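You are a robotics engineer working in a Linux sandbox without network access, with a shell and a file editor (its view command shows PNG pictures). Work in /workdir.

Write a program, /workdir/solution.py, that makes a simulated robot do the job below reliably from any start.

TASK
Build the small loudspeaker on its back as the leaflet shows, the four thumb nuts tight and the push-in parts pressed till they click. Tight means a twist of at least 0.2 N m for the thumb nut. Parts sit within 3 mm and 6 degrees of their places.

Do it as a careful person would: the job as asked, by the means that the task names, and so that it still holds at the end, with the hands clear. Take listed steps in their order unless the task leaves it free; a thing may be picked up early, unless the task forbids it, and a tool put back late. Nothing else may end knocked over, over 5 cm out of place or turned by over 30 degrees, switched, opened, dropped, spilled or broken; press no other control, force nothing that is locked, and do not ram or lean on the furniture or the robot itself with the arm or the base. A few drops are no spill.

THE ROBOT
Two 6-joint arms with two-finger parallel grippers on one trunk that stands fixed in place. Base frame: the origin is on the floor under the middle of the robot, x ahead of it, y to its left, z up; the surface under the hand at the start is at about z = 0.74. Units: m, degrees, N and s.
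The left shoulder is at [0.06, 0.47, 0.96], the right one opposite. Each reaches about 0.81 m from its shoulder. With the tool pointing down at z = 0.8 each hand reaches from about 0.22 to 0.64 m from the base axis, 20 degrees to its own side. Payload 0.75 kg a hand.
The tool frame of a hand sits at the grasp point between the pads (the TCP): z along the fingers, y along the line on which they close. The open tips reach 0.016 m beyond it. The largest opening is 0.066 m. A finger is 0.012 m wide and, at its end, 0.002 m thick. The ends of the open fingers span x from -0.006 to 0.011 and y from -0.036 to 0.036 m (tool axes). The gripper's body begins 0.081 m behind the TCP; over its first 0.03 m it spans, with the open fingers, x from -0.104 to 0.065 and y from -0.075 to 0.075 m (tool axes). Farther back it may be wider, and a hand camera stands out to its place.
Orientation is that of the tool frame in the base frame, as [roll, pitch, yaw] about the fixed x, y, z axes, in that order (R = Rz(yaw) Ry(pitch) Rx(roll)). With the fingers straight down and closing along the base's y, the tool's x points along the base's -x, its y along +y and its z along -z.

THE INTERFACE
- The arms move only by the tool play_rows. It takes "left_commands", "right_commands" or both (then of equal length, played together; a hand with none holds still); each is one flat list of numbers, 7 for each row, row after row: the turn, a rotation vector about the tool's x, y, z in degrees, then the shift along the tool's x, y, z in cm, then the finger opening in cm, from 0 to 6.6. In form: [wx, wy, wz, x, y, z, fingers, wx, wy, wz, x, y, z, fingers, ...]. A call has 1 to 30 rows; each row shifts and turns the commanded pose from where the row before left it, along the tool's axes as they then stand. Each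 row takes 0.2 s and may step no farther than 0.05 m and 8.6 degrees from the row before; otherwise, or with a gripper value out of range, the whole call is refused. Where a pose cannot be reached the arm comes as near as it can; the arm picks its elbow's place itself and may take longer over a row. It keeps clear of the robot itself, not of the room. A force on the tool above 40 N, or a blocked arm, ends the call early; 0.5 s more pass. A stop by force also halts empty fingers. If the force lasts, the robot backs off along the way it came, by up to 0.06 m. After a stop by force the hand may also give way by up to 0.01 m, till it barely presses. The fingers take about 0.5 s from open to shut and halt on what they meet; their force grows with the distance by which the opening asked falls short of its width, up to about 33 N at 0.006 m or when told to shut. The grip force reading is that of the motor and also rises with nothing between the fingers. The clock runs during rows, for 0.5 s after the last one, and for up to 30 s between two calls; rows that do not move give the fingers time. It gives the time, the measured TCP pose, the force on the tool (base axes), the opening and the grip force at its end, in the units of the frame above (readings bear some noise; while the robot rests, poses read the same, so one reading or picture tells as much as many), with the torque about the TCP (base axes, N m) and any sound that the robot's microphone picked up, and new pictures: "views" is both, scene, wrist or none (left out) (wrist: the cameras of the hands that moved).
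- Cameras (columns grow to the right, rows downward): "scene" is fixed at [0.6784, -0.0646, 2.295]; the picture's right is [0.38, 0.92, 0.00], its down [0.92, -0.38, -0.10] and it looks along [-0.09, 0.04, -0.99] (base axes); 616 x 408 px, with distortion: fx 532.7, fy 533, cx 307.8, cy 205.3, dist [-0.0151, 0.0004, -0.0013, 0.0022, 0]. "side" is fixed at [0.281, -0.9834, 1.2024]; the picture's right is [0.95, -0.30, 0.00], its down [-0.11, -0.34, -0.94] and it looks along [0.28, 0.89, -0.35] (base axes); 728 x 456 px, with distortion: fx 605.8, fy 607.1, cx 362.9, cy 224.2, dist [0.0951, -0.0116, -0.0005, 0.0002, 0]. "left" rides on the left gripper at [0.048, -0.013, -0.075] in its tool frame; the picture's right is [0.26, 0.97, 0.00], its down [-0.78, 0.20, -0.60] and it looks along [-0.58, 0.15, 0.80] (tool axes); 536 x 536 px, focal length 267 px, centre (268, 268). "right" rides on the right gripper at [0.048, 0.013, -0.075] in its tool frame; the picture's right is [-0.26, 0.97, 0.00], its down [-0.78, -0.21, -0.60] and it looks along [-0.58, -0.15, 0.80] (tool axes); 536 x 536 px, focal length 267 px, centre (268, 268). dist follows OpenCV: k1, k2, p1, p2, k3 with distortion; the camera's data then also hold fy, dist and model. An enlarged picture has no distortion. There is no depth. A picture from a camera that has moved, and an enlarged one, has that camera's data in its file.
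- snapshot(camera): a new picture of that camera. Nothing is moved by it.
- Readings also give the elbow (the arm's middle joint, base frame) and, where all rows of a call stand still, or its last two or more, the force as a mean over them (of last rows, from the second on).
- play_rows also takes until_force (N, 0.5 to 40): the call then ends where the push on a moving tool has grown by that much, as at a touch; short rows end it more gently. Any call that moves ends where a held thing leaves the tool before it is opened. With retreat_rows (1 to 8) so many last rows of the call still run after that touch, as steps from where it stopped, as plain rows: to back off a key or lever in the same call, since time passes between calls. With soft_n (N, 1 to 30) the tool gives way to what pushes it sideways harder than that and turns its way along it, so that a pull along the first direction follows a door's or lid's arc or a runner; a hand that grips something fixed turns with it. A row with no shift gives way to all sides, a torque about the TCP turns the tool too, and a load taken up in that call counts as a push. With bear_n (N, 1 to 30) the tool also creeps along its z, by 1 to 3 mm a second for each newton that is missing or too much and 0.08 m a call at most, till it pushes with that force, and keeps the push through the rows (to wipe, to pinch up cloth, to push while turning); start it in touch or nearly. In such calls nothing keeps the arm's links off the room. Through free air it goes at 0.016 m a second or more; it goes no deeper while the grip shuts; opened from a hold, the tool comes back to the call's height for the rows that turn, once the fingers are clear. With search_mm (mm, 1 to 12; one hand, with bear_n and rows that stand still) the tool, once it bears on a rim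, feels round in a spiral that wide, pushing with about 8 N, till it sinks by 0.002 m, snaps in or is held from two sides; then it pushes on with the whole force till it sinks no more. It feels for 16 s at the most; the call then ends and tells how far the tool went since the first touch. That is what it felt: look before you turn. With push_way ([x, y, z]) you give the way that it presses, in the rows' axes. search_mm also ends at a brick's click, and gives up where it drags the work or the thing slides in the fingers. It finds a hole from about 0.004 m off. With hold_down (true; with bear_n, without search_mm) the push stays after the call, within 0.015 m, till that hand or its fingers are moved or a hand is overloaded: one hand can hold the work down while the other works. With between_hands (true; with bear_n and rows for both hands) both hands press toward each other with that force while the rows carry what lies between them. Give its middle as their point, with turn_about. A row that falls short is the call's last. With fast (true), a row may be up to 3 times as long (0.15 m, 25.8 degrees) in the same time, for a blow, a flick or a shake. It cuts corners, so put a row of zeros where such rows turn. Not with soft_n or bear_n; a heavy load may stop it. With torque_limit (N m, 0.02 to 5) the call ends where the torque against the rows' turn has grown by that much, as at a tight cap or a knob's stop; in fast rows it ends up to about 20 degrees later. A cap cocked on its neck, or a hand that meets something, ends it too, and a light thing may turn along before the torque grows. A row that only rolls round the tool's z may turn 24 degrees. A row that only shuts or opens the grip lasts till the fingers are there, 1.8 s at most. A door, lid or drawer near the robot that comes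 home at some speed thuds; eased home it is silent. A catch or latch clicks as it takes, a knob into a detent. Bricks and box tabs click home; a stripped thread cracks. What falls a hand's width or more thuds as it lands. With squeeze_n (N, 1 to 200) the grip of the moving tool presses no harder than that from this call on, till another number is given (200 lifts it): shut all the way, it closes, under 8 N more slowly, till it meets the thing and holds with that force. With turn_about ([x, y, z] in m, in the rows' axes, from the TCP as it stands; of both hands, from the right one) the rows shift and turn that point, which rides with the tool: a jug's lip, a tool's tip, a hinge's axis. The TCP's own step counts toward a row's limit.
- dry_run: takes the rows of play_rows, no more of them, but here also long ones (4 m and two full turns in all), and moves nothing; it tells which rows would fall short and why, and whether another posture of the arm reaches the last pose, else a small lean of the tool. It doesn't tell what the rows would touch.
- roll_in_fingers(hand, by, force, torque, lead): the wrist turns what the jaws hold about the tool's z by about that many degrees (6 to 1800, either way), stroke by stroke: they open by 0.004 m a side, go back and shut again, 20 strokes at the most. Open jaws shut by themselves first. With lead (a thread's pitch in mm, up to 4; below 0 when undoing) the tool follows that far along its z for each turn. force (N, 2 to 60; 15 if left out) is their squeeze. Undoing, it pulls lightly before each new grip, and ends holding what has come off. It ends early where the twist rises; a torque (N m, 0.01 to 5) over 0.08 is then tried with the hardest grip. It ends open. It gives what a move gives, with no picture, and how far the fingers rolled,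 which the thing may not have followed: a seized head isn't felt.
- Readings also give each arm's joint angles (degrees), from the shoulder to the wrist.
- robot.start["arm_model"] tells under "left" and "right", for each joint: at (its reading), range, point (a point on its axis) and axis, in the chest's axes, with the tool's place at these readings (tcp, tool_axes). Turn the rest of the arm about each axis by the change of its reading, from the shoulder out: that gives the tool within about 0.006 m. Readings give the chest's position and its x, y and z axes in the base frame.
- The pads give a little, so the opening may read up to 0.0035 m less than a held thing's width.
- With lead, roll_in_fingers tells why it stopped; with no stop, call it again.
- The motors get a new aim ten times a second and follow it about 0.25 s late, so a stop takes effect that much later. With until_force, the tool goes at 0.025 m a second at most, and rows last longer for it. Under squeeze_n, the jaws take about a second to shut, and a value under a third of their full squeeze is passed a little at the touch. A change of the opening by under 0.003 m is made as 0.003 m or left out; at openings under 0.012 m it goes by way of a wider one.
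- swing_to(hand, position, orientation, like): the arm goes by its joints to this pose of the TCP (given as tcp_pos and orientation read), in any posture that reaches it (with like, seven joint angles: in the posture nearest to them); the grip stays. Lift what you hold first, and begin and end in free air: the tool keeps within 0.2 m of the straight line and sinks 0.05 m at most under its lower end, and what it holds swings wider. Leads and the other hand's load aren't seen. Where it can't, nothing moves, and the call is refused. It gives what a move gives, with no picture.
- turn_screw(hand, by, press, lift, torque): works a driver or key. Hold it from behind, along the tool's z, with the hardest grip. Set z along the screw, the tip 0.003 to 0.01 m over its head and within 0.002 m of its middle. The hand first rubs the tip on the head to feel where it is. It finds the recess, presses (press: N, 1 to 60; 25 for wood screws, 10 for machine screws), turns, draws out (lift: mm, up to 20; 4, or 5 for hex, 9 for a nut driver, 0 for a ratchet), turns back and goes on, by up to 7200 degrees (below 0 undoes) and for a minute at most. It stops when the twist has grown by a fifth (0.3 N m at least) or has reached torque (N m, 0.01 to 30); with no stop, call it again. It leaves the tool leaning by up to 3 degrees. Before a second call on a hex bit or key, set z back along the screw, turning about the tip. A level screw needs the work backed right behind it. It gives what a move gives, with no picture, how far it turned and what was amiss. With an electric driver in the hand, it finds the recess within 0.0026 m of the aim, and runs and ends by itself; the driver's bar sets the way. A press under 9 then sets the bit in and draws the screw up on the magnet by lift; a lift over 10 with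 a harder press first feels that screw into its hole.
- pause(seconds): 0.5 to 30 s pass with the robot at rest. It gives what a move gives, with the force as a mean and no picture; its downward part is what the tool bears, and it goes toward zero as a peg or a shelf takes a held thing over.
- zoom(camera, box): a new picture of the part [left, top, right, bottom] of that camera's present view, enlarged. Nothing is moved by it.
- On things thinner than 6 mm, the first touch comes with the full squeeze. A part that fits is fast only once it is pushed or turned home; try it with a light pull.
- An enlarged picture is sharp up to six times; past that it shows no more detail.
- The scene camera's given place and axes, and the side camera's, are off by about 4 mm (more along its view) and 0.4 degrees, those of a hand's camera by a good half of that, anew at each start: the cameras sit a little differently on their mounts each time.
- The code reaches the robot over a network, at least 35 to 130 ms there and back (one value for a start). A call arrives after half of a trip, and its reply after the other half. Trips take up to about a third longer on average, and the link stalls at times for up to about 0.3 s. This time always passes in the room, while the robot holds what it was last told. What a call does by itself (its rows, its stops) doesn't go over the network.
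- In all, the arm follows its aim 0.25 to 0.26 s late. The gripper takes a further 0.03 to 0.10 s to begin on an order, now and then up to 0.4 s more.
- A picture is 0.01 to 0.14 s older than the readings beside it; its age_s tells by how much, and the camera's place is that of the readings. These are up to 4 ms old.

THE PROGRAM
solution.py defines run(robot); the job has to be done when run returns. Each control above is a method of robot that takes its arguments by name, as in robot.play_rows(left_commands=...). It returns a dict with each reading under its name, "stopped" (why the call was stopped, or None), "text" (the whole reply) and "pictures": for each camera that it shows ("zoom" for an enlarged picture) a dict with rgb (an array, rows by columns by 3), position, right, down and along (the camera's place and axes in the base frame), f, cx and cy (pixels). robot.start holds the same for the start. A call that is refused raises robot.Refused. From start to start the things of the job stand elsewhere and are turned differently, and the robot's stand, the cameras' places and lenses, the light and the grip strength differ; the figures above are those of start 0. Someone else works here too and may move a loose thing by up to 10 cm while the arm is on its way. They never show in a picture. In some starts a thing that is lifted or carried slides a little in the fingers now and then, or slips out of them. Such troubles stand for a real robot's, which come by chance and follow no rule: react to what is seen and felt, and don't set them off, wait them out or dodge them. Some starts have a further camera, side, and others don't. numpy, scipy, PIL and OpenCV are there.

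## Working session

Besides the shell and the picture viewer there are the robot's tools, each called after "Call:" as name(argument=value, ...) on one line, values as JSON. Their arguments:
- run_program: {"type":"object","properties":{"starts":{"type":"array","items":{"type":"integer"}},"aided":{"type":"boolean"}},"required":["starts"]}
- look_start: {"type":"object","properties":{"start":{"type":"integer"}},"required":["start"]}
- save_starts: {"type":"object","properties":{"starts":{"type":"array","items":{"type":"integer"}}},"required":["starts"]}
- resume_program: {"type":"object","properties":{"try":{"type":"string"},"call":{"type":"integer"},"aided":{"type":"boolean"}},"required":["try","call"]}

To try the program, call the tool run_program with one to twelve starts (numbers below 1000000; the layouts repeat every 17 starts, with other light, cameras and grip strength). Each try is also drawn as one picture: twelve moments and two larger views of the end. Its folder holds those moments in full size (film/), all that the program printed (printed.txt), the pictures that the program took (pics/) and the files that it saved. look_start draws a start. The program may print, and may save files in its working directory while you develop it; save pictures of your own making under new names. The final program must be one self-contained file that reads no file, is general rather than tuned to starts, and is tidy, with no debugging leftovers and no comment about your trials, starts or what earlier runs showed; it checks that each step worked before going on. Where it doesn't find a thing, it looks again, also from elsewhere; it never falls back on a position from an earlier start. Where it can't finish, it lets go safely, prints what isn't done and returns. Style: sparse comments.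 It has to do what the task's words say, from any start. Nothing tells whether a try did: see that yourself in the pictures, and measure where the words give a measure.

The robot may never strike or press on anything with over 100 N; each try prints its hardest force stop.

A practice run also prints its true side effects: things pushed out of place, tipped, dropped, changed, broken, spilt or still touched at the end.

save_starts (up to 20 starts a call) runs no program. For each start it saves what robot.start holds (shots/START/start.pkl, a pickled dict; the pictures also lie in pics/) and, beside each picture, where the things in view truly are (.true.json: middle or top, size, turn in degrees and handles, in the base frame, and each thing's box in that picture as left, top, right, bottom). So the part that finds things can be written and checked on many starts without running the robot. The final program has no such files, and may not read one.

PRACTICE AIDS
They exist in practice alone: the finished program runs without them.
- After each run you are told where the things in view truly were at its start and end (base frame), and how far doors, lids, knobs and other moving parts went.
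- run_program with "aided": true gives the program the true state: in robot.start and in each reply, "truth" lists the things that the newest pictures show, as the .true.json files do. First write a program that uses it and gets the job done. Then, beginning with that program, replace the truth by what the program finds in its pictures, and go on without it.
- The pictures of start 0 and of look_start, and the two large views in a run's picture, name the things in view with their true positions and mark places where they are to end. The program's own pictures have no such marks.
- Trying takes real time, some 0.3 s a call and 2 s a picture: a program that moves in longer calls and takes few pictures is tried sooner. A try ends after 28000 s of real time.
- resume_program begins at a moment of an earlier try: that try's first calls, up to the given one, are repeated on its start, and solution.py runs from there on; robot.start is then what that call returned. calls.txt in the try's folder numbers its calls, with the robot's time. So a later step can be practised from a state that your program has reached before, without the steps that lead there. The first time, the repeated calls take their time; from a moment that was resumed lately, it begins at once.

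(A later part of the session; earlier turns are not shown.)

```bash
cd /workdir; cat src/d_view.py src/b_shape.py; cat crop.py t54.py
```

```text
# ---------------------------------------------------------------- seeing

class View:
    """A picture with the pose of its camera (x right, y down, z along)."""

    def __init__(self, picture, camera=None):
        self.rgb = picture["rgb"].astype(np.float32)
        self.f, self.centre = float(picture["f"]), np.array([picture["cx"], picture["cy"]]) - 0.5
        self.size = np.array(self.rgb.shape[1::-1])
        self.camera = camera_pose(picture) if camera is None else camera
        self.arm, self.fingers = None, []
        self.key = picture.get('position'), picture.get('age_s'), picture['cx']  #D

    def project(self, X):
        q = (np.asarray(X) - self.camera[:3, 3]) @ self.camera[:3, :3]
        return q[..., :2] / np.maximum(q[..., 2:], 1e-3) * self.f + self.centre, q[..., 2]

    def rays(self, uv):
        return np.c_[(uv - self.centre) / self.f, np.ones(len(uv))] @ self.camera[:3, :3].T

    def on_plane(self, uv, z):
        rays = self.rays(np.reshape(uv, (-1, 2)))
        return self.camera[:3, 3] + rays * (z - self.camera[2, 3]) / np.minimum(rays[:, 2:], -1e-3)

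    def inside(self, uv, margin=3):
        return ((uv > margin) & (uv < self.size - 1 - margin)).all(-1)

    def render(self, uv, bodies):
        """Depth, expected colour and index of the body (-1: none) seen at these pixels."""
        rays = self.rays(uv)
        depth, colour, owner = np.full(len(uv), np.inf), np.tile(np.float64(WOOD), (len(uv), 1)), np.full(len(uv), -1)
        for k, (shape, T) in enumerate(bodies):
            d, c, n = shape.cast(apply(inv(T), self.camera[:3, 3]), rays @ T[:3, :3])
            hit = d < depth
            depth[hit], owner[hit] = d[hit], k
            colour[hit] = c[hit] * (0.6 + 0.4 * np.clip(n[hit] @ T[2, :3], 0, 1))[:, None]
        depth[(owner < 0) & (self.on_plane(uv, TABLE)[:, 0] < STAND[0])] = 0  # edges against the stand don't count
        return depth, colour, owner

    def edges(self, shape, T, others=(), pitch=4.0):
        """The visible edges of a shape: points in its frame, normals in the picture, expected colour steps."""
        eye = apply(inv(T), self.camera[:3, 3])
        P, tangent = shape.outline(eye, lambda p: pitch * norm(p - eye) / self.f)
        uv, z = self.project(apply(T, P))
        along = self.project(apply(T, P + 1e-4 * tangent))[0] - uv
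        keep = self.inside(uv) & (z > 0.02) & (np.linalg.norm(along, axis=1) * z / self.f > 2e-5)
        P, uv, z, normal = P[keep], uv[keep], z[keep], unit(along[keep])[:, ::-1] * (1, -1)
        probes = np.vstack([uv + k * normal for k in (-0.15, 0.15, -1.2, 1.2)])
        depth, colour, owner = (a.reshape(4, len(P), *a.shape[1:])
                                for a in self.render(probes, [(shape, T), *others, *self.fingers]))
        slack = np.maximum(1.5 * MM, 2.5 * z / self.f)
        close, far = colour[1] - colour[0], colour[3] - colour[2]
        strength = np.linalg.norm(far, axis=1) / np.linalg.norm(colour[2] + colour[3], axis=1) * 2
        keep = ((depth[:2].min(0) > z - slack) & (owner[:2] == 0).any(0) & (strength > 0.15)
                & ((owner[2:] <= 0) | (depth[2:] > z - slack)).all(0) & ((close * far).sum(1) > 0.3 * (far * far).sum(1)))
        # Foam, white and bright metal may be darker or lighter than anything but black, the baffle than anything but wood.
        known = (colour[2:].max(2).min(0) < 60) | all(shape is not SHAPES[kind] for kind in GLOSSY)
        known &= (colour[2:].max((0, 2)) > 100) | (shape is not SHAPES["baffle"])
        return P[keep], normal[keep], (unit(far) * known[:, None])[keep]

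    def response(self, uv, normal, step, reach, blur):
        """How well the picture matches the expected colour steps, along each normal."""
        s = np.arange(-reach - 1.0, reach + 1.1, 0.5)
        image = cv2.GaussianBlur(self.rgb, (0, 0), blur)
        profile = 0
        for side in (-1.2, 0, 1.2):
            at = (uv + side * normal[:, ::-1] * (1, -1))[:, None] + s[:, None] * normal[:, None]
            profile = profile + cv2.remap(image, at.astype(np.float32), None, cv2.INTER_LINEAR,
                                          borderMode=cv2.BORDER_REPLICATE) / 3
        change = profile[:, 4:] - profile[:, :-4]
        size = np.linalg.norm(change, axis=2)
        agree = np.where(step.any(1)[:, None], np.einsum("nsc,nc->ns", change, step) / (size + 1e-6), 0.7)
        mean = unit(profile[:, 4:] + profile[:, :-4])
        hue = np.linalg.norm(change - mean * (change * mean).sum(2, keepdims=True), axis=2)
        return s[2:-2], size * np.clip(agree + 0.1, 0, 1) + hue, np.linalg.norm(profile[:, 2:-2], axis=2)

    def candidates(self, uv, normal, step, reach, blur):
        """For each edge point the few best places along its normal, and how distinct they are (0 to 1)."""
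        s, score, bright = self.response(uv, normal, step, reach, blur)
        a, b, c = score[:, :-2], score[:, 1:-1], score[:, 2:]
        peak = np.where((b >= a) & (b > c), b / (bright[:, 1:-1] * 0.06 + 6) * max(1, blur), 0)
        rows, best = np.arange(len(uv))[:, None], np.argsort(-peak, axis=1)[:, :4]
        fine = 0.25 * (a - c) / np.minimum(a - 2 * b + c, -1e-6)
        peak = peak[rows, best]
        return (s[1:-1] + np.clip(fine, -0.25, 0.25))[rows, best], np.clip(peak - 0.45, 0, None) / (peak + 0.3)

    def jacobian(self, X, origin, normal):
        """Change of the edges' places along their normals with a nudge of the body."""
        q = (X - self.camera[:3, 3]) @ self.camera[:3, :3]
        g = (np.c_[normal, -(normal * q[:, :2]).sum(1) / q[:, 2]] * self.f / q[:, 2:]) @ self.camera[:3, :3].T
        return np.c_[g, np.cross(X - origin, g)]

    def coarse(self, shape, T, others, reach):
        """Slides a shape across the picture, by up to reach pixels, to where its edges match best."""
        P, normal, step = self.edges(shape, T, others)
        if len(P) < 8:
            return T, 0.0
        pick = np.linspace(0, len(P) - 1, min(len(P), 150)).astype(int)
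        (uv, z), normal, step = self.project(apply(T, P[pick])), normal[pick], step[pick]
        grid = float(np.clip(np.ptp(uv, axis=0).max() / 45, 1, 4))
        image = cv2.GaussianBlur(self.rgb, (0, 0), 0.8 * grid)
        scale = (np.linalg.norm(image, axis=2, keepdims=True) * 0.06 + 6) / grid * 4
        gx, gy = (cv2.Sobel(image, -1, dx, 1 - dx) / scale for dx in (1, 0))
        s = np.arange(-(reach // grid), reach // grid + 1) * grid
        shifts = np.stack(np.meshgrid(s, s), -1).reshape(-1, 2)
        shifts = shifts[np.linalg.norm(shifts, axis=1) <= reach]
        at = (uv[None] + shifts[:, None]).astype(np.float32)
        known = step.any(1)
        step = np.where(known[:, None], step, (0.8, 0.5, 0.2))
        ax, ay = ((cv2.remap(g, at, None, cv2.INTER_LINEAR) * step).sum(2) for g in (gx, gy))
        across = ax * normal[:, 0] + ay * normal[:, 1]
        across = np.where(known, across, np.abs(across))
        score = (np.clip(across, 0, None) ** 3 / (np.hypot(ax, ay) ** 3 + 0.8 * np.hypot(ax, ay) ** 2 + 0.05)).mean(1)
        k = np.argmax(score * (1 - 0.15 * (shifts ** 2).sum(1) / reach ** 2))
        return shifted(T, self.camera[:3, :2] @ shifts[k] * np.median(z) / self.f), float(score[k])

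    def fit(self, shape, prior, cov, others=(), start=None, reach=8):
        """Fits a shape's edges to the picture, given a prior pose and its covariance."""
        T = prior if start is None else start
        firm = np.linalg.inv(cov)
        for reach in [r for r in (16, 8, 4) if r <= reach] + [2.5, 2]:
            P, normal, step = self.edges(shape, T, others)
            if len(P) < 8:
                return Fit(prior, np.zeros((6, 6)), 0.0, 0)
            seen = self.project(apply(T, P))[0]
            places, distinct = self.candidates(seen, normal, step, int(reach + 1), max(0.7, reach / 8))
            for width in np.geomspace(reach * 0.7, max(reach * 0.25, 0.7), 5):
                X = apply(T, P)
                miss = places - ((self.project(X)[0] - seen) * normal).sum(1)[:, None]
                vote = distinct / (1 + (miss / width) ** 2) ** 2
                rows, k = np.arange(len(P)), vote.argmax(1)
                miss, J = miss[rows, k], self.jacobian(X, T[:3, 3], normal)
                weight = vote[rows, k] / (width ** 2 + len(P) / 150)
                info = (J.T * weight) @ J
                T = nudged(T, np.linalg.solve(info + firm, J.T @ (weight * miss) - firm @ offset(T, prior)))
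        good = np.clip(2.5 * distinct, 0, 1) * (np.abs(places - (places[rows, k] - miss)[:, None]) < 1.2)
        return Fit(T, info, float(good.max(1).mean()), len(P))

    def find(self, shape, prior, cov, others=(), least=0.6):
        """Like fit, but searches as widely as the covariance asks."""
        reach = 3 * np.sqrt(np.linalg.eigvalsh(cov[:3, :3])[-1]) * self.f / norm(prior[:3, 3] - self.camera[:3, 3])
        fit = self.fit(shape, prior, cov, others) if reach < 12 else Fit(prior, None, 0.0, 0)
        if fit.quality < max(least, 0.8):
            twist, size = min(np.sqrt(cov[5, 5]), 15 * DEG), np.abs(shape.boxes)[:, :6].max() if shape.boxes else 0.03
            steps = int(twist * max(size, 0.06) / 0.0035 + 0.6) if shape.boxes or prior[2, 2] < 0.9 else 0
            starts = [self.coarse(shape, nudged(prior, np.r_[0, 0, 0, 0, 0, a]), others, np.clip(reach, 15, 90))
                      for a in np.linspace(-2 * twist, 2 * twist, 2 * steps + 1) * (steps > 0)]
            for start, _ in sorted(starts, key=lambda s: -s[1])[:2]:
                fit = max(fit, self.fit(shape, prior, cov, others, start), key=lambda f: f.quality)
        log_fit(self, shape, prior, fit, others)  #D
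        return fit

    def find_tumbled(self, kind, middle, others, rival=None):
        """Fits a part that lies any way up with its middle near a point; a rival fit has to be clearly beaten."""
        shape, fits = SHAPES[kind], []
        reach = 0.014 * self.f / norm(middle - self.camera[:3, 3])
        for tilt in [0] if shape.boxes else [0, 15, 30, *TIPPED.get(kind, ())]:
            yaws = range(0, 360 if tilt % 180 or shape.boxes else 1, 45 if 0 < tilt < 45 else 20)
            starts = [self.coarse(shape, pose(middle, turn(EZ * yaw * DEG) @ turn(EY * tilt * DEG))
                                  @ pose(-CLOUDS[kind].mean(0)), others, reach) for yaw in yaws]
            fits += [self.fit(shape, T, spread(4, 4, 5, 9, 9, 9), others) for T, _ in sorted(starts, key=lambda s: -s[1])[:3]]
        fit = max(fits, key=lambda f: f.evidence)
        log("tumbled", kind, " ".join("%.2f/%d/%d" % (f.quality, np.arccos(np.clip(f.pose[2, 2], -1, 1)) / DEG, f.count) for f in fits))  #D
        log_fit(self, shape, pose(middle), fit, others)  #D
        if rival is None:
            return fit
        differs = rival.quality < 0.6 or angle_between(fit.pose[:3, 2], rival.pose[:3, 2]) > 18 * DEG
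        return fit if differs and fit.quality > 0.62 and fit.evidence > 1.15 * rival.evidence + 3 else rival


class Fit:
    def __init__(self, T, info, quality, count):
        self.pose, self.info, self.quality, self.count = T, info, quality, count
        self.evidence = count * (quality - 0.5)


def camera_pose(picture):
    axes = np.array([picture["right"], picture["down"], picture["along"]], float).T
    return pose(picture["position"], Rotation.from_matrix(axes).as_matrix())


# ---------------------------------------------------------------- shapes

class Shape:
    """Boxes (with holes along z), wedges and bodies turned about z, given in mm."""

    def __init__(self):
        self.boxes, self.holes, self.cones, self.wedges, self.lines, self.rings = [], [], [], [], [], []

    def box(self, centre, size, z, colour, holes=()):
        lo = np.r_[np.subtract(centre, np.divide(size, 2)), z[0]] * MM
        hi = np.r_[np.add(centre, np.divide(size, 2)), z[1]] * MM
        self.boxes.append(np.r_[lo, hi, colour])
        for a, b in itertools.combinations(itertools.product((0, 1), repeat=3), 2):
            if np.abs(np.subtract(a, b)).sum() == 1:
                self.lines.append(np.r_[np.where(a, hi, lo), np.where(b, hi, lo)])
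        for x, y, r in holes:
            self.holes.append((len(self.boxes) - 1, x * MM, y * MM, r * MM))
            self.rings += [np.array([x, y, h, r]) * MM for h in z]
        return self

    def lathe(self, centre, *profile):
        """profile: (radius, height, colour of the stretch that follows), from the foot up and inward."""
        for (r0, z0, colour), (r1, z1, _) in zip(profile, profile[1:]):
            z1 = z1 + 0.02 * (z0 == z1)
            self.cones.append(np.r_[np.array([*centre, r0, z0, r1, z1]) * MM, colour])
        self.rings += [np.array([*centre, z, r]) * MM for r, z in dict.fromkeys(p[:2] for p in profile) if r > 0]
        return self

    def wedge(self, *sections):
        """A black convex body through rectangles (z, x range, y range); the first stretch has edges."""
        corners = np.array([[(x, y, z) for x in xs for y in ys] for z, xs, ys in sections]) * MM
        self.wedges.append(np.unique(ConvexHull(corners.reshape(-1, 3)).equations.round(7), axis=0))
        tip, back = corners[:2]
        self.lines += [np.r_[a, b] for a, b in zip([*tip, *tip], [*back, *tip[[1, 3, 0, 2]]])]
        return self

    def distance(self, X):
        """Distance from points to the shape, with its holes filled and its cones widened to cylinders."""
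        gaps = [np.abs(X - (b[:3] + b[3:6]) / 2) - (b[3:6] - b[:3]) / 2 for b in self.boxes]
        gaps += [np.c_[np.hypot(*(X[:, :2] - c[:2]).T) - max(c[2], c[4]),
                       np.abs(X[:, 2] - (c[3] + c[5]) / 2) - abs(c[5] - c[3]) / 2] for c in self.cones]
        return min((np.linalg.norm(np.maximum(g, 0), axis=1) + np.minimum(g.max(1), 0)).min() for g in gaps)

    def cast(self, eye, rays):
        """Depth, colour and normal of the first surface along each ray."""
        n = np.arange(len(rays))
        depth, colour, normal = np.full(len(n), np.inf), np.zeros((len(n), 3)), np.zeros((len(n), 3))
        rays = np.where(np.abs(rays) < 1e-9, 1e-9, rays)
        if self.boxes:
            B = np.array(self.boxes)
            a, b = (B[:, :3] - eye) / rays[:, None], (B[:, 3:6] - eye) / rays[:, None]
            near = np.minimum(a, b)
            enter, leave, face = near.max(2), np.maximum(a, b).min(2), near.argmax(2)
            for k, x, y, r in self.holes:
                o, d = eye[:2] - (x, y), rays[:, :2]
                qa, qb = (d * d).sum(1), d @ o
                root = np.sqrt(np.maximum(qb * qb - qa * (o @ o - r * r), 0))
                inside = ((-qb - root) / qa < enter[:, k]) & (enter[:, k] < (-qb + root) / qa)
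                enter[inside, k], face[inside, k] = ((-qb + root) / qa)[inside], 0
            enter[(enter > leave) | (enter < 0)] = np.inf
            k = enter.argmin(1)
            depth, colour, normal = enter[n, k], B[k, 6:], -np.eye(3)[face[n, k]] * np.sign(rays)
        if self.cones:
            C = np.array(self.cones)
            slope = (C[:, 4] - C[:, 2]) / (C[:, 5] - C[:, 3])
            o, r, dr = eye[:2] - C[:, :2], C[:, 2] + slope * (eye[2] - C[:, 3]), rays[:, 2:] * slope
            qa, qb = (rays[:, :2] ** 2).sum(1)[:, None] - dr * dr, rays[:, :2] @ o.T - r * dr
            disc = qb * qb - qa * ((o * o).sum(1) - r * r)
            t = (np.array([-1, 1])[:, None, None] * np.sqrt(np.abs(disc)) - qb) / qa
            along = (eye[2] + t * rays[:, 2:] - C[:, 3]) / (C[:, 5] - C[:, 3])
            t = np.where((disc > 0) & (along >= 0) & (along <= 1) & (t > 0), t, np.inf).min(0)
            k = t.argmin(1)
            hit = t[n, k] < depth
            k, t = k[hit], t[n, k][hit]
            out = unit(np.c_[unit(o[k] + t[:, None] * rays[hit, :2]), -slope[k]])
            depth[hit], colour[hit] = t, C[k, 6:]
            normal[hit] = -out * np.sign((out * rays[hit]).sum(1))[:, None]
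        for planes in self.wedges:
            speed = rays @ planes[:, :3].T + 1e-12
            t = -(planes[:, :3] @ eye + planes[:, 3]) / speed
            enter, leave = np.where(speed < 0, t, -np.inf).max(1), np.where(speed < 0, np.inf, t).min(1)
            hit = (enter < leave) & (enter > 0) & (enter < depth)
            depth[hit], colour[hit], normal[hit] = enter[hit], BLACK, 0
        return depth, colour, normal

    def outline(self, eye, pitch):
        """Points and tangents on all edges and silhouettes; pitch(points) gives their spacing."""
        lines = list(self.lines)
        for x, y, r0, z0, r1, z1, *_ in self.cones:
            to = eye[:2] - (x, y)
            cos = (r0 + (r1 - r0) / (z1 - z0) * (eye[2] - z0)) / (norm(to) + 1e-9)
            for side in (-1, 1) if abs(cos) < 1 else ():
                d = level(bearing(to) + side * np.arccos(cos))
                lines.append(np.r_[(x, y, z0) + r0 * d, (x, y, z1) + r1 * d])
        points, tangents = [], []
        for line in lines:
            a, b = line[:3], line[3:]
            n = int(norm(b - a) / pitch((a + b) / 2))
            points.append(a + (np.arange(n)[:, None] + 0.5) / max(n, 1) * (b - a))
            tangents.append(np.tile(unit(b - a), (n, 1)))
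        for ring in self.rings:
            a = np.linspace(0, 2 * np.pi, max(8, int(2 * np.pi * ring[3] / pitch(ring[:3]))), endpoint=False)
            points.append(ring[:3] + ring[3] * np.c_[np.cos(a), np.sin(a), 0 * a])
            tangents.append(np.c_[-np.sin(a), np.cos(a), 0 * a])
        return np.vstack(points), np.vstack(tangents)
"""crop.py rundir cols size call[:raw] ...: crops round the fitted non-anchor part, raw beside overlay"""
exec(open('/workdir/dev.py').read())
log_fit=lambda *a:None
def getfit(d,c,k=0):
    F=[f for f in pickle.load(open(d+'/fits.pkl','rb')) if f['call']==c][k]
    fn=[f for f in glob.glob(d+'/pics/*.json') if 'true' not in f and (lambda j:np.allclose(j['position'],F['key'][0]) and j['age_s']==F['key'][1] and j['cx']==F['key'][2])(json.load(open(f)))][-1][:-4]+'png'
    v=View(loadpic(fn),F['camera'])
    if F['gap'] is not None: v.fingers=[(fingers_shape(F['gap']),F['tool'])]
    return v,F
if __name__=='__main__':
    d=sys.argv[1]; ims=[]; size=int(sys.argv[3])
    for a in sys.argv[4:]:
        c,k=(a+':0').split(':')[:2]; v,F=getfit(d,int(c),int(k)); sh=SHAPES[F['kind']]
        uv=np.clip(v.project(apply(F["pose"],CLOUDS[F["kind"]]))[0],0,v.size); c0=(uv.min(0)+uv.max(0))/2; w=min(np.ptp(uv,axis=0).max()*.7,268); s=size/2/w
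        im=cv2.warpAffine((255*(v.rgb[:,:,::-1]/255)**.7).astype(np.uint8),np.array([[s,0,size/2-s*c0[0]],[0,s,size/2-s*c0[1]]]),(size,size),flags=cv2.INTER_CUBIC); ims.append(im.copy())
        P,nn,st=v.edges(sh,F['pose'],[(SHAPES[k],T) for k,T in F['others']]); u=v.project(apply(F['pose'],P))[0]; pl,di=v.candidates(u,nn,st,3,.7); ok=((np.abs(pl)<1.2)*di).max(1)>.2
        for p,o in zip((u-c0)*s+size/2,ok): cv2.circle(im,tuple(int(x) for x in p*16),20,(0,255,0) if o else (255,0,255),-1,cv2.LINE_AA,4)
        ims.append(im)
    sheet(ims,int(sys.argv[2]))
"""find_fallen and seat search on saved pictures"""
exec(open('/workdir/crop.py').read().split("if __name__")[0])
import sys,types
m=sys.modules['sol']=types.ModuleType('sol')
for k,v in list(globals().items()):
    if isinstance(v,type): setattr(m,k,v)
def loadjob(f):
    job=pickle.load(open(f,'rb')); attach(job,None); return job
log=lambda *a:print(*[np.round(x,3) if isinstance(x,(float,np.ndarray)) else x for x in a])
np.set_printoptions(precision=3)
if __name__=='__main__':
  ims=[]
  for d,ck,cs,kind,place in (('runs/036_start124',715,(677,630),'nut',(.434,.27,.85)),('runs/036_start115',731,(502,550),'tweeter',(.3,.02,.85))):
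    job=loadjob(f'{d}/ck_{ck}.pkl')
    for c in cs:
        v,F=survey_view(d,c); s=Survey(v); t=time.time()
        r=s.find_fallen(kind,[place,job.cabinet.place],job.bench.parts,np.zeros(3)); print('time',time.time()-t)
        ims.append(cv2.resize(np.uint8(np.clip(v.rgb[::2,::2,::-1]*.5+s.gain[:v.rgb[::2].shape[0],:,None]*(0,0,400),0,255))[150:,150:550],(400,240)))
        for p in r: ims.append(draw(v,[(p.shape,p.pose,job.bench.others(v,p))],5,400))
  v,F=getfit('runs/036_start115',486,0); sh=SHAPES['tweeter']; A=both(F['tool'][:3,:3])
  for sink in (0,.003,.005,.008):
    f=v.find(sh,shifted(F['prior'],-EZ*sink),A@spread(4,.8,4,3,8,3)@A.T,[(SHAPES[k],T) for k,T in F['others']]); print(sink,f.quality,mmdeg(offset(f.pose,F['prior'])))
  sheet(ims,4)
```

```bash
cd /workdir; cat src/f_arm.py; cat src/a_geom.py
```

```text
# ---------------------------------------------------------------- moving the arms

STILL = [0] * 6


class Arm:
    """One arm. Its methods take and give true poses; the errors of its readings are in offsets and mount."""

    # Every descent starts with the joints set off like this, so that their friction always acts the same way.
    PRELOAD = np.radians([0.6, 0, -2.2, 1.2, 2.2, 1.5])
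    # How far the command leads the joints while they rise or the wrist rolls; the shoulder's is per metre of reach.
    RISING, ROLLING = np.radians([0, -5.6, -0.7, 0, 0.25, 0]), np.radians([0, -3.3, -0.55, 0, 0.1, 0])
    GIVE = np.radians([0, 0.42, 0.4, 0, 0.8, 0])  # of each joint, per N m

    def __init__(self, robot, side, sounds):
        self.robot, self.side, self.shoulder, self.sounds = robot, side, SHOULDER[side], sounds
        self.opening, self.parked, self.snags = 0.066, False, 0
        self.load = self.lost = self.hold = self.taken = self.grasp = self.origin = None
        self.hear(robot.start)
        self.command = self.reading
        self.mount = inv(self.reading) @ camera_pose(robot.start["pictures"][side])
        self.stated_mount = self.mount  #D
        self.offsets, self.lead = np.zeros(6), np.radians([-0.1, -0.3, 0.1, -0.1, -0.3, -0.2])

    def hear(self, reply):
        """Takes in a reply; tells whether the call ended early."""
        turned = Rotation.from_euler("xyz", reply[self.side + "_orientation"], degrees=True)
        self.reading = pose(reply[self.side + "_tcp_pos"], turned.as_matrix())
        self.gap, self.twist = reply[self.side + "_finger_gap"], -reply[self.side + "_ft_torque"][2]
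        self.sounds += re.findall("click|snap|pop", " ".join(re.findall("heard.*", reply["text"].lower())))
        log_call(self, reply)  #D
        stopped = bool(reply["stopped"]) or "now the measured one" in reply["text"]
        if stopped:
            self.command = self.reading
        if self.load and self.opening == 0 and self.gap < self.grasp.grip.width - 0.009:
            self.load, self.lost = None, self.load
            self.lost.pose = self.pose @ self.hold
            raise Trouble(f"the {self.lost.kind} slipped out of the fingers")
        return stopped

    @property
    def pose(self):
        return forward(self.side, inverse(self.side, self.reading) + self.offsets)[0]

    @property
    def weight(self):
        return WEIGHT.get(self.load.kind, 0) if self.load else 0

    def joints(self, T):
        return inverse(self.side, T) - self.offsets

    def sag(self, q):
        return self.GIVE * forward(self.side, q)[1][2] * self.weight

    def radius(self, p):
        return np.linalg.norm((p - self.shoulder)[..., :2], axis=-1)

    def strain(self, T, weight=0):
        """How awkward a tool pose is for this arm; infinite where it is out of range."""
        q = self.joints(T)
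        if (q < LIMITS[0]).any() or (q > LIMITS[1]).any() or self.radius(T[:3, 3] - WRIST * T[:3, 2]) < 0.25:
            return np.inf
        q = q / DEG
        stretch = (min(0, q[2] + 35) / 35) ** 2 + weight * (min(0, q[2] + 25) / 60) ** 2
        return stretch + max(0, q[1] - 67.5) + max(0, 16 - q[4]) / 6 + (q[3] / 90) ** 2 + (max(0, abs(q[5]) - 110) / 100) ** 2

    def drawn_in(self, T):
        """The pose itself, or one nearer to the shoulder where it is too far."""
        w = T[:3, 3] - WRIST * T[:3, 2] - self.shoulder
        excess = norm(w[:2]) - np.sqrt((0.596 - 0.002 * self.weight) ** 2 - w[2] ** 2)
        return shifted(T, -level(bearing(w)) * max(excess, 0))

    def rows_to(self, goal, step):
        spin, shift = turn_of(self.command[:3, :3].T @ goal[:3, :3]), goal[:3, 3] - self.command[:3, 3]
        n = int(max(norm(shift) / step, norm(spin) / min(8 * DEG, 5 * step))) + 1
        rows = [[*spin / n / DEG, *shift / n * 100 @ self.command[:3, :3] @ turn(spin * k / n)] for k in range(n)]
        self.command = goal
        return rows

    def pace(self):
        """The longest row: far out and under load, the drag of faster joints reads as a large force."""
        return 0.006 if self.weight and self.radius(self.command[:3, 3]) > 0.62 else 0.05

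    def play(self, *legs):
        """Moves the commanded pose through legs of (pose, metres a row)."""
        rows = [row for goal, step in legs for row in self.rows_to(goal, min(step, self.pace()))]
        for first in range(0, len(rows), 30):
            if self.send(rows[first:first + 30]):
                raise Stopped(f"the {self.side} arm was stopped")

    def send(self, rows, **options):
        flat = [float(x) for row in rows for x in (*row, self.opening * 100)]
        return self.hear(self.robot.play_rows(**{self.side + "_commands": flat}, **options))

    def set_fingers(self, opening, squeeze=200):
        self.opening = float(np.clip(opening, 0, 0.066))
        self.send([STILL], squeeze_n=squeeze)

    def aim(self, T, lead=None):
        """The command that brings the tool to a pose, by default at the end of a descent."""
        q = self.joints(T)
        lead = self.lead if lead is None else lead * (1, self.radius(T[:3, 3]), 1, 1, 1, 1)
        return forward(self.side, q + lead + self.sag(q))[0]

    def swing(self, T, lead=np.zeros(6)):
        """Goes to a pose by the joints; slowly where the robot refuses that or stops on the way."""
        goal, height, self.parked = self.aim(T, lead), max(self.pose[2, 3], T[2, 3]), False
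        try:
            if self.swing_joints(goal):
                log("SWING STOPPED")  #D
                self.rise(height - self.pose[2, 3])
                self.creep(goal)
                self.swing_joints(goal)
        except self.robot.Refused:
            log("REFUSED", (inverse(self.side, self.command) / DEG).round(0), (inverse(self.side, goal) / DEG).round(0), self.command[:3, 3], goal[:3, 3])  #D
            self.creep(goal)
        log("swing", *mmdeg(offset(self.pose, T)), "lead", lead[1] / DEG, "r", self.radius(T[:3, 3]))  #D

    def swing_joints(self, goal):
        sign = -1 if self.side == "left" else 1
        like = np.insert(inverse(self.side, goal) / DEG * (sign, 1, 1, sign, 1, sign) + (0, 0, 90, 0, 0, 0), 2, 0)
        angles = Rotation.from_matrix(goal[:3, :3]).as_euler("xyz", degrees=True)
        reply = self.robot.swing_to(hand=self.side, position=goal[:3, 3].tolist(), orientation=angles.tolist(),
                                    like=like.tolist())
        self.command = goal
        return self.hear(reply)

    def creep(self, goal):
        way = np.linspace(inverse(self.side, self.command), inverse(self.side, goal), 9)
        self.play(*((forward(self.side, q)[0], 0.02) for q in way[1:]))

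    def rise(self, height):
        """Lifts the tool straight up; the first leg only takes up the joints' friction."""
        if height > 0.002:
            here, step = self.pose, 0.012 if self.weight else 0.02
            top = self.drawn_in(shifted(here, EZ * (height + 0.003)))
            self.play((self.aim(here, self.RISING), 0.03), (self.aim(top, self.RISING), step))
            missing = top[2, 3] - self.pose[2, 3]
            log("rise", *mmdeg(offset(self.pose, top)))  #D
            if missing > 0.007:
                self.play((self.drawn_in(shifted(self.command, EZ * missing)), step))

    def unstretch(self):
        """Slides a heavy load inward where the arm is too far out to lift it."""
        here = self.pose
        excess = max(self.radius(here[:3, 3]) - 0.68 + 0.007 * self.weight, 0.03 * (self.joints(here)[2] < -47 * DEG))
        if self.weight and excess > 0.005:
            inward = -level(bearing(here[:3, 3] - self.shoulder))
            self.play((self.aim(shifted(here, inward * excess), self.RISING / 2), 0.004))

    def descend(self, T, run=0.015, learning=0.8):
        """Comes down to a pose from above, and learns by how much the joints trail."""
        goal, height = self.aim(T), run + 0.09 * self.radius(T[:3, 3]) ** 2 + 0.003 * self.weight
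        top = forward(self.side, inverse(self.side, self.drawn_in(shifted(goal, EZ * height))) + self.PRELOAD)[0]
        self.play((top, 0.03), (shifted(goal, EZ * 0.014), 0.012), (goal, 0.006))
        miss, q = offset(self.pose, T), inverse(self.side, self.reading)
        trail = np.clip(inverse(self.side, self.command) - q - self.sag(q), -3 * DEG, 3 * DEG)
        self.lead = self.lead + learning * (trail - self.lead)
        log("descend miss", *mmdeg(miss), "lead", (self.lead / DEG).round(1))  #D
        return miss

    def pressing(self):
        """The way in which the command has to go for the soft arm to press straight down."""
        return unit(-EZ - 0.28 * level(bearing(self.reading[:3, 3] - self.shoulder)))

    def lower(self, depth, beyond=0.0):
        """Goes straight down toward a touch, and then presses."""
        low = shifted(self.command, -EZ * max(depth, 0))
        try:
            self.play((low, 0.004), (shifted(low, self.pressing() * beyond), 0.004))
        except Stopped:
            self.swing(self.pose)

    def wiggle(self, size, twist):
        """Swivels the hand from the wrist in a widening spiral, turning it to and fro as well."""
        middle, wrist = self.command, pose(-EZ * WRIST)
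        swivels = [np.array([size / WRIST * np.cos(k), size / WRIST * np.sin(k), twist * np.sin(0.62 * k)])
                   * (0.4 + 0.6 * k / 20) for k in range(21)]
        self.play(*((middle @ wrist @ pose(R=turn(v)) @ inv(wrist), 0.03) for v in swivels), (middle, 0.03))

    def bear(self, force, rows, **options):
        """Presses with a force, then lets the push off."""
        way = self.pressing()
        self.command = shifted(self.reading, way * force * 0.0015)
        self.send([STILL] * rows, bear_n=force, push_way=(way @ self.reading[:3, :3]).tolist(), **options)
        self.swing(self.pose)

    @property
    def wrist_angle(self):
        return inverse(self.side, self.reading)[5] / DEG

    def roll(self, angle, step, start=None, about=0.0, **options):
        """Turns the last joint to this angle, about a line between the pads; tells whether the twist ended it."""
        rows = [STILL] + ([] if start is None else self.rows_to(start, 0.04))
        by, axis = angle - inverse(self.side, self.command)[5] / DEG, pose(EX * about)
        n = min(int(max(abs(by) / step, abs(by * DEG * about) / 0.0015)) + 1, 30 - len(rows))
        self.command = self.command @ axis @ flat_pose(0, 0, 0, by * DEG) @ inv(axis)
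        return self.send(rows + [[0, 0, by / n, 0, 0, 0]] * n, turn_about=[float(about), 0, 0], **options)

    def upright_at(self, point, angle, about=0.0):
        """The tool pointing down, with its last joint at this angle and the line between its pads through a point."""
        R = turn(EZ * (bearing(point - self.shoulder) - angle * DEG - self.offsets[5])) @ DOWN
        return pose(point - R[:, 0] * about, R)

    def look(self):
        view = View(self.robot.snapshot(camera=self.side)["pictures"][self.side])
        self.place_view(view)
        return view

    def place_view(self, view):
        view.arm, view.camera, view.fingers = self, self.pose @ self.mount, [(fingers_shape(self.gap), self.pose)]


class Calibration:
    """A Kalman filter over both arms' joint offsets and camera mounts, the scene camera and the work."""

    SLOTS = {"left": (slice(0, 6), slice(6, 12)), "right": (slice(12, 18), slice(18, 24))}
    SCENE, WORK = slice(24, 30), slice(30, 36)

    def __init__(self, arms):
        self.arms, self.scene, self.work = arms, np.zeros(6), np.eye(4)
        arm = [np.diag(np.square(np.radians([1.5, 1, 1, 3, 1.5, 3]))), spread(2, 2, 2.5, 0.25, 0.25, 0.25)]
        self.cov = block_diag(*arm, *arm, spread(4, 4, 8, 0.4, 0.4, 0.4), spread(0, 0, 0.3, 0.05, 0.05, 0))

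    def loosen(self, shift, twist):
        self.cov[self.WORK, self.WORK] += spread(shift, shift, 0, 0, 0, twist)

    def sensitivity(self, view, point):
        """How a thing at this point seems to move in a view with each of the errors."""
        H, from_camera = np.zeros((6, len(self.cov))), carry(point - view.camera[:3, 3])
        if view.arm is None:
            H[:, self.SCENE] = -from_camera
        else:
            tool, J = forward(view.arm.side, inverse(view.arm.side, view.arm.pose))
            joints, mount = self.SLOTS[view.arm.side]
            H[:, joints], H[:, mount] = -carry(point - tool[:3, 3]) @ J, -from_camera @ both(tool[:3, :3])
        return H

    def doubt(self, view, point):
        H = self.sensitivity(view, point)
        return H @ self.cov @ H.T

    def learn(self, view, fit, T, H, S):
        """Corrects the errors by the fit of a thing that was expected at T; gives its pose in the corrected view."""
        gain = self.cov @ H.T
        change = gain @ np.linalg.solve(S, offset(fit.pose, T))
        self.cov += np.diag((0.04 * change) ** 2) - gain @ np.linalg.solve(np.eye(6) + fit.info @ S, fit.info) @ gain.T
        self.cov = (self.cov + self.cov.T) / 2
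        seen = inv(view.camera) @ fit.pose
        for arm in self.arms:
            joints, mount = self.SLOTS[arm.side]
            arm.offsets, arm.mount = arm.offsets + change[joints], nudged(arm.mount, change[mount])
        self.scene, self.work = self.scene + change[self.SCENE], nudged(self.work, change[self.WORK])
        if view.arm is None:
            view.camera = nudged(view.camera, change[self.SCENE])
        else:
            view.arm.place_view(view)
            log("offsets", view.arm.side, (view.arm.offsets / DEG).round(1), mmdeg(offset(view.arm.mount, view.arm.stated_mount))[0])  #D
        return view.camera @ seen

    def see_work(self, view, shape, others, doubts, least):
        """Seeks the work ever farther (mm, degrees) from where it was; a far fit has to be clearly the better one."""
        H = self.sensitivity(view, self.work[:3, 3])
        H[:, self.WORK] = np.eye(6)
        sag = 0.6 * view.arm.weight if view.arm else 0
        S, best = H @ self.cov @ H.T + spread(0.8, 0.8, 0.8 + sag, 0.25, 0.25, 0.25), None
        for shift, twist in doubts:
            if least < 0.82:
                loose = spread(shift, shift, 0, 0, 0, twist)
                fit = view.find(shape, self.work, S + loose, others)
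                best = (fit, loose) if fit.quality > least else best
                least = max(least, 0.6, fit.quality + 0.1)
        if best is not None:
            self.cov[self.WORK, self.WORK] += best[1]
            return self.learn(view, best[0], self.work, H, S + best[1])

    def see_fingers(self, views):
        """Finds the camera's mount by the fingers, which alone are dark in all of these views."""
        view, arm = views[-1], views[-1].arm
        view.rgb, view.fingers = np.max([other.rgb for other in views], axis=0), []
        H = self.sensitivity(view, arm.pose[:3, 3])
        H[:, self.SLOTS[arm.side][0]] = 0
        S = H @ self.cov @ H.T + spread(0.3, 0.2, 0.3, 0.05, 0.05, 0.05)
        fit = view.find(fingers_shape(arm.gap, False), arm.pose, S, (), 0.95)
        if fit.quality > 0.85:
            self.learn(view, fit, arm.pose, H, S)
"""Builds the small loudspeaker: board, damping blocks, baffle, thumb nuts, drivers, vents, knob."""
import itertools
import re

import cv2
import numpy as np
from scipy.linalg import block_diag
from scipy.optimize import linprog
from scipy.spatial import ConvexHull
from scipy.spatial.transform import Rotation

MM = 0.001
DEG = np.pi / 180
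TABLE = 0.74
STAND = (0.19, 0.83)  # the front and the top of the robot's stand
EX, EY, EZ = np.eye(3)
DOWN = np.diag([-1.0, 1.0, -1.0])
HANDS = ("left", "right")


class Trouble(Exception):
    """A step did not work out."""


class Stopped(Trouble):
    """A move ended early."""


# ---------------------------------------------------------------- geometry

def norm(v):
    return float(np.linalg.norm(v))


def unit(v):
    return v / (np.linalg.norm(v, axis=-1, keepdims=True) + 1e-12)


def wrap(a, period=2 * np.pi):
    return (a + period / 2) % period - period / 2


def turn(v):
    return cv2.Rodrigues(np.asarray(v, float))[0]


def turn_of(R):
    return Rotation.from_matrix(R).as_rotvec()


def pose(p=(0, 0, 0), R=np.eye(3)):
    T = np.eye(4)
    T[:3, :3], T[:3, 3] = R, p
    return T


def flat_pose(x, y, z, yaw=0.0):
    return pose((x, y, z), turn(EZ * yaw))


def inv(T):
    return pose(-T[:3, :3].T @ T[:3, 3], T[:3, :3].T)


def apply(T, X):
    return np.asarray(X) @ T[:3, :3].T + T[:3, 3]


def nudged(T, x):
    """T shifted by x[:3] and turned about its own origin by x[3:], both along the outer axes."""
    return pose(T[:3, 3] + x[:3], turn(x[3:]) @ T[:3, :3])


def shifted(T, d):
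    return pose(T[:3, 3] + d, T[:3, :3])


def offset(T, base):
    return np.r_[T[:3, 3] - base[:3, 3], turn_of(T[:3, :3] @ base[:3, :3].T)]


def bearing(v):
    return float(np.arctan2(v[1], v[0]))


def level(angle):
    return np.array([np.cos(angle), np.sin(angle), 0.0])


def angle_between(a, b):
    return float(np.arccos(np.clip(unit(a) @ unit(b), -1, 1)))


def turn_onto(a, b):
    return turn(unit(np.cross(a, b)) * angle_between(a, b))


def outline_of(points):
    return cv2.convexHull(np.float32(points[:, :2]))[:, 0]


def skew(v):
    return np.array([[0, -v[2], v[1]], [v[2], 0, -v[0]], [-v[1], v[0], 0]])


def carry(lever):
    """Turns a nudge about one point into the same nudge about a point that lies lever away."""
    return np.block([[np.eye(3), -skew(lever)], [np.zeros((3, 3)), np.eye(3)]])


def both(R):
    return np.kron(np.eye(2), R)


def spread(*sigmas):
    """Covariance of a pose from three sigmas in mm and three in degrees."""
    return np.diag(np.square(np.array(sigmas) * [MM, MM, MM, DEG, DEG, DEG]))
```

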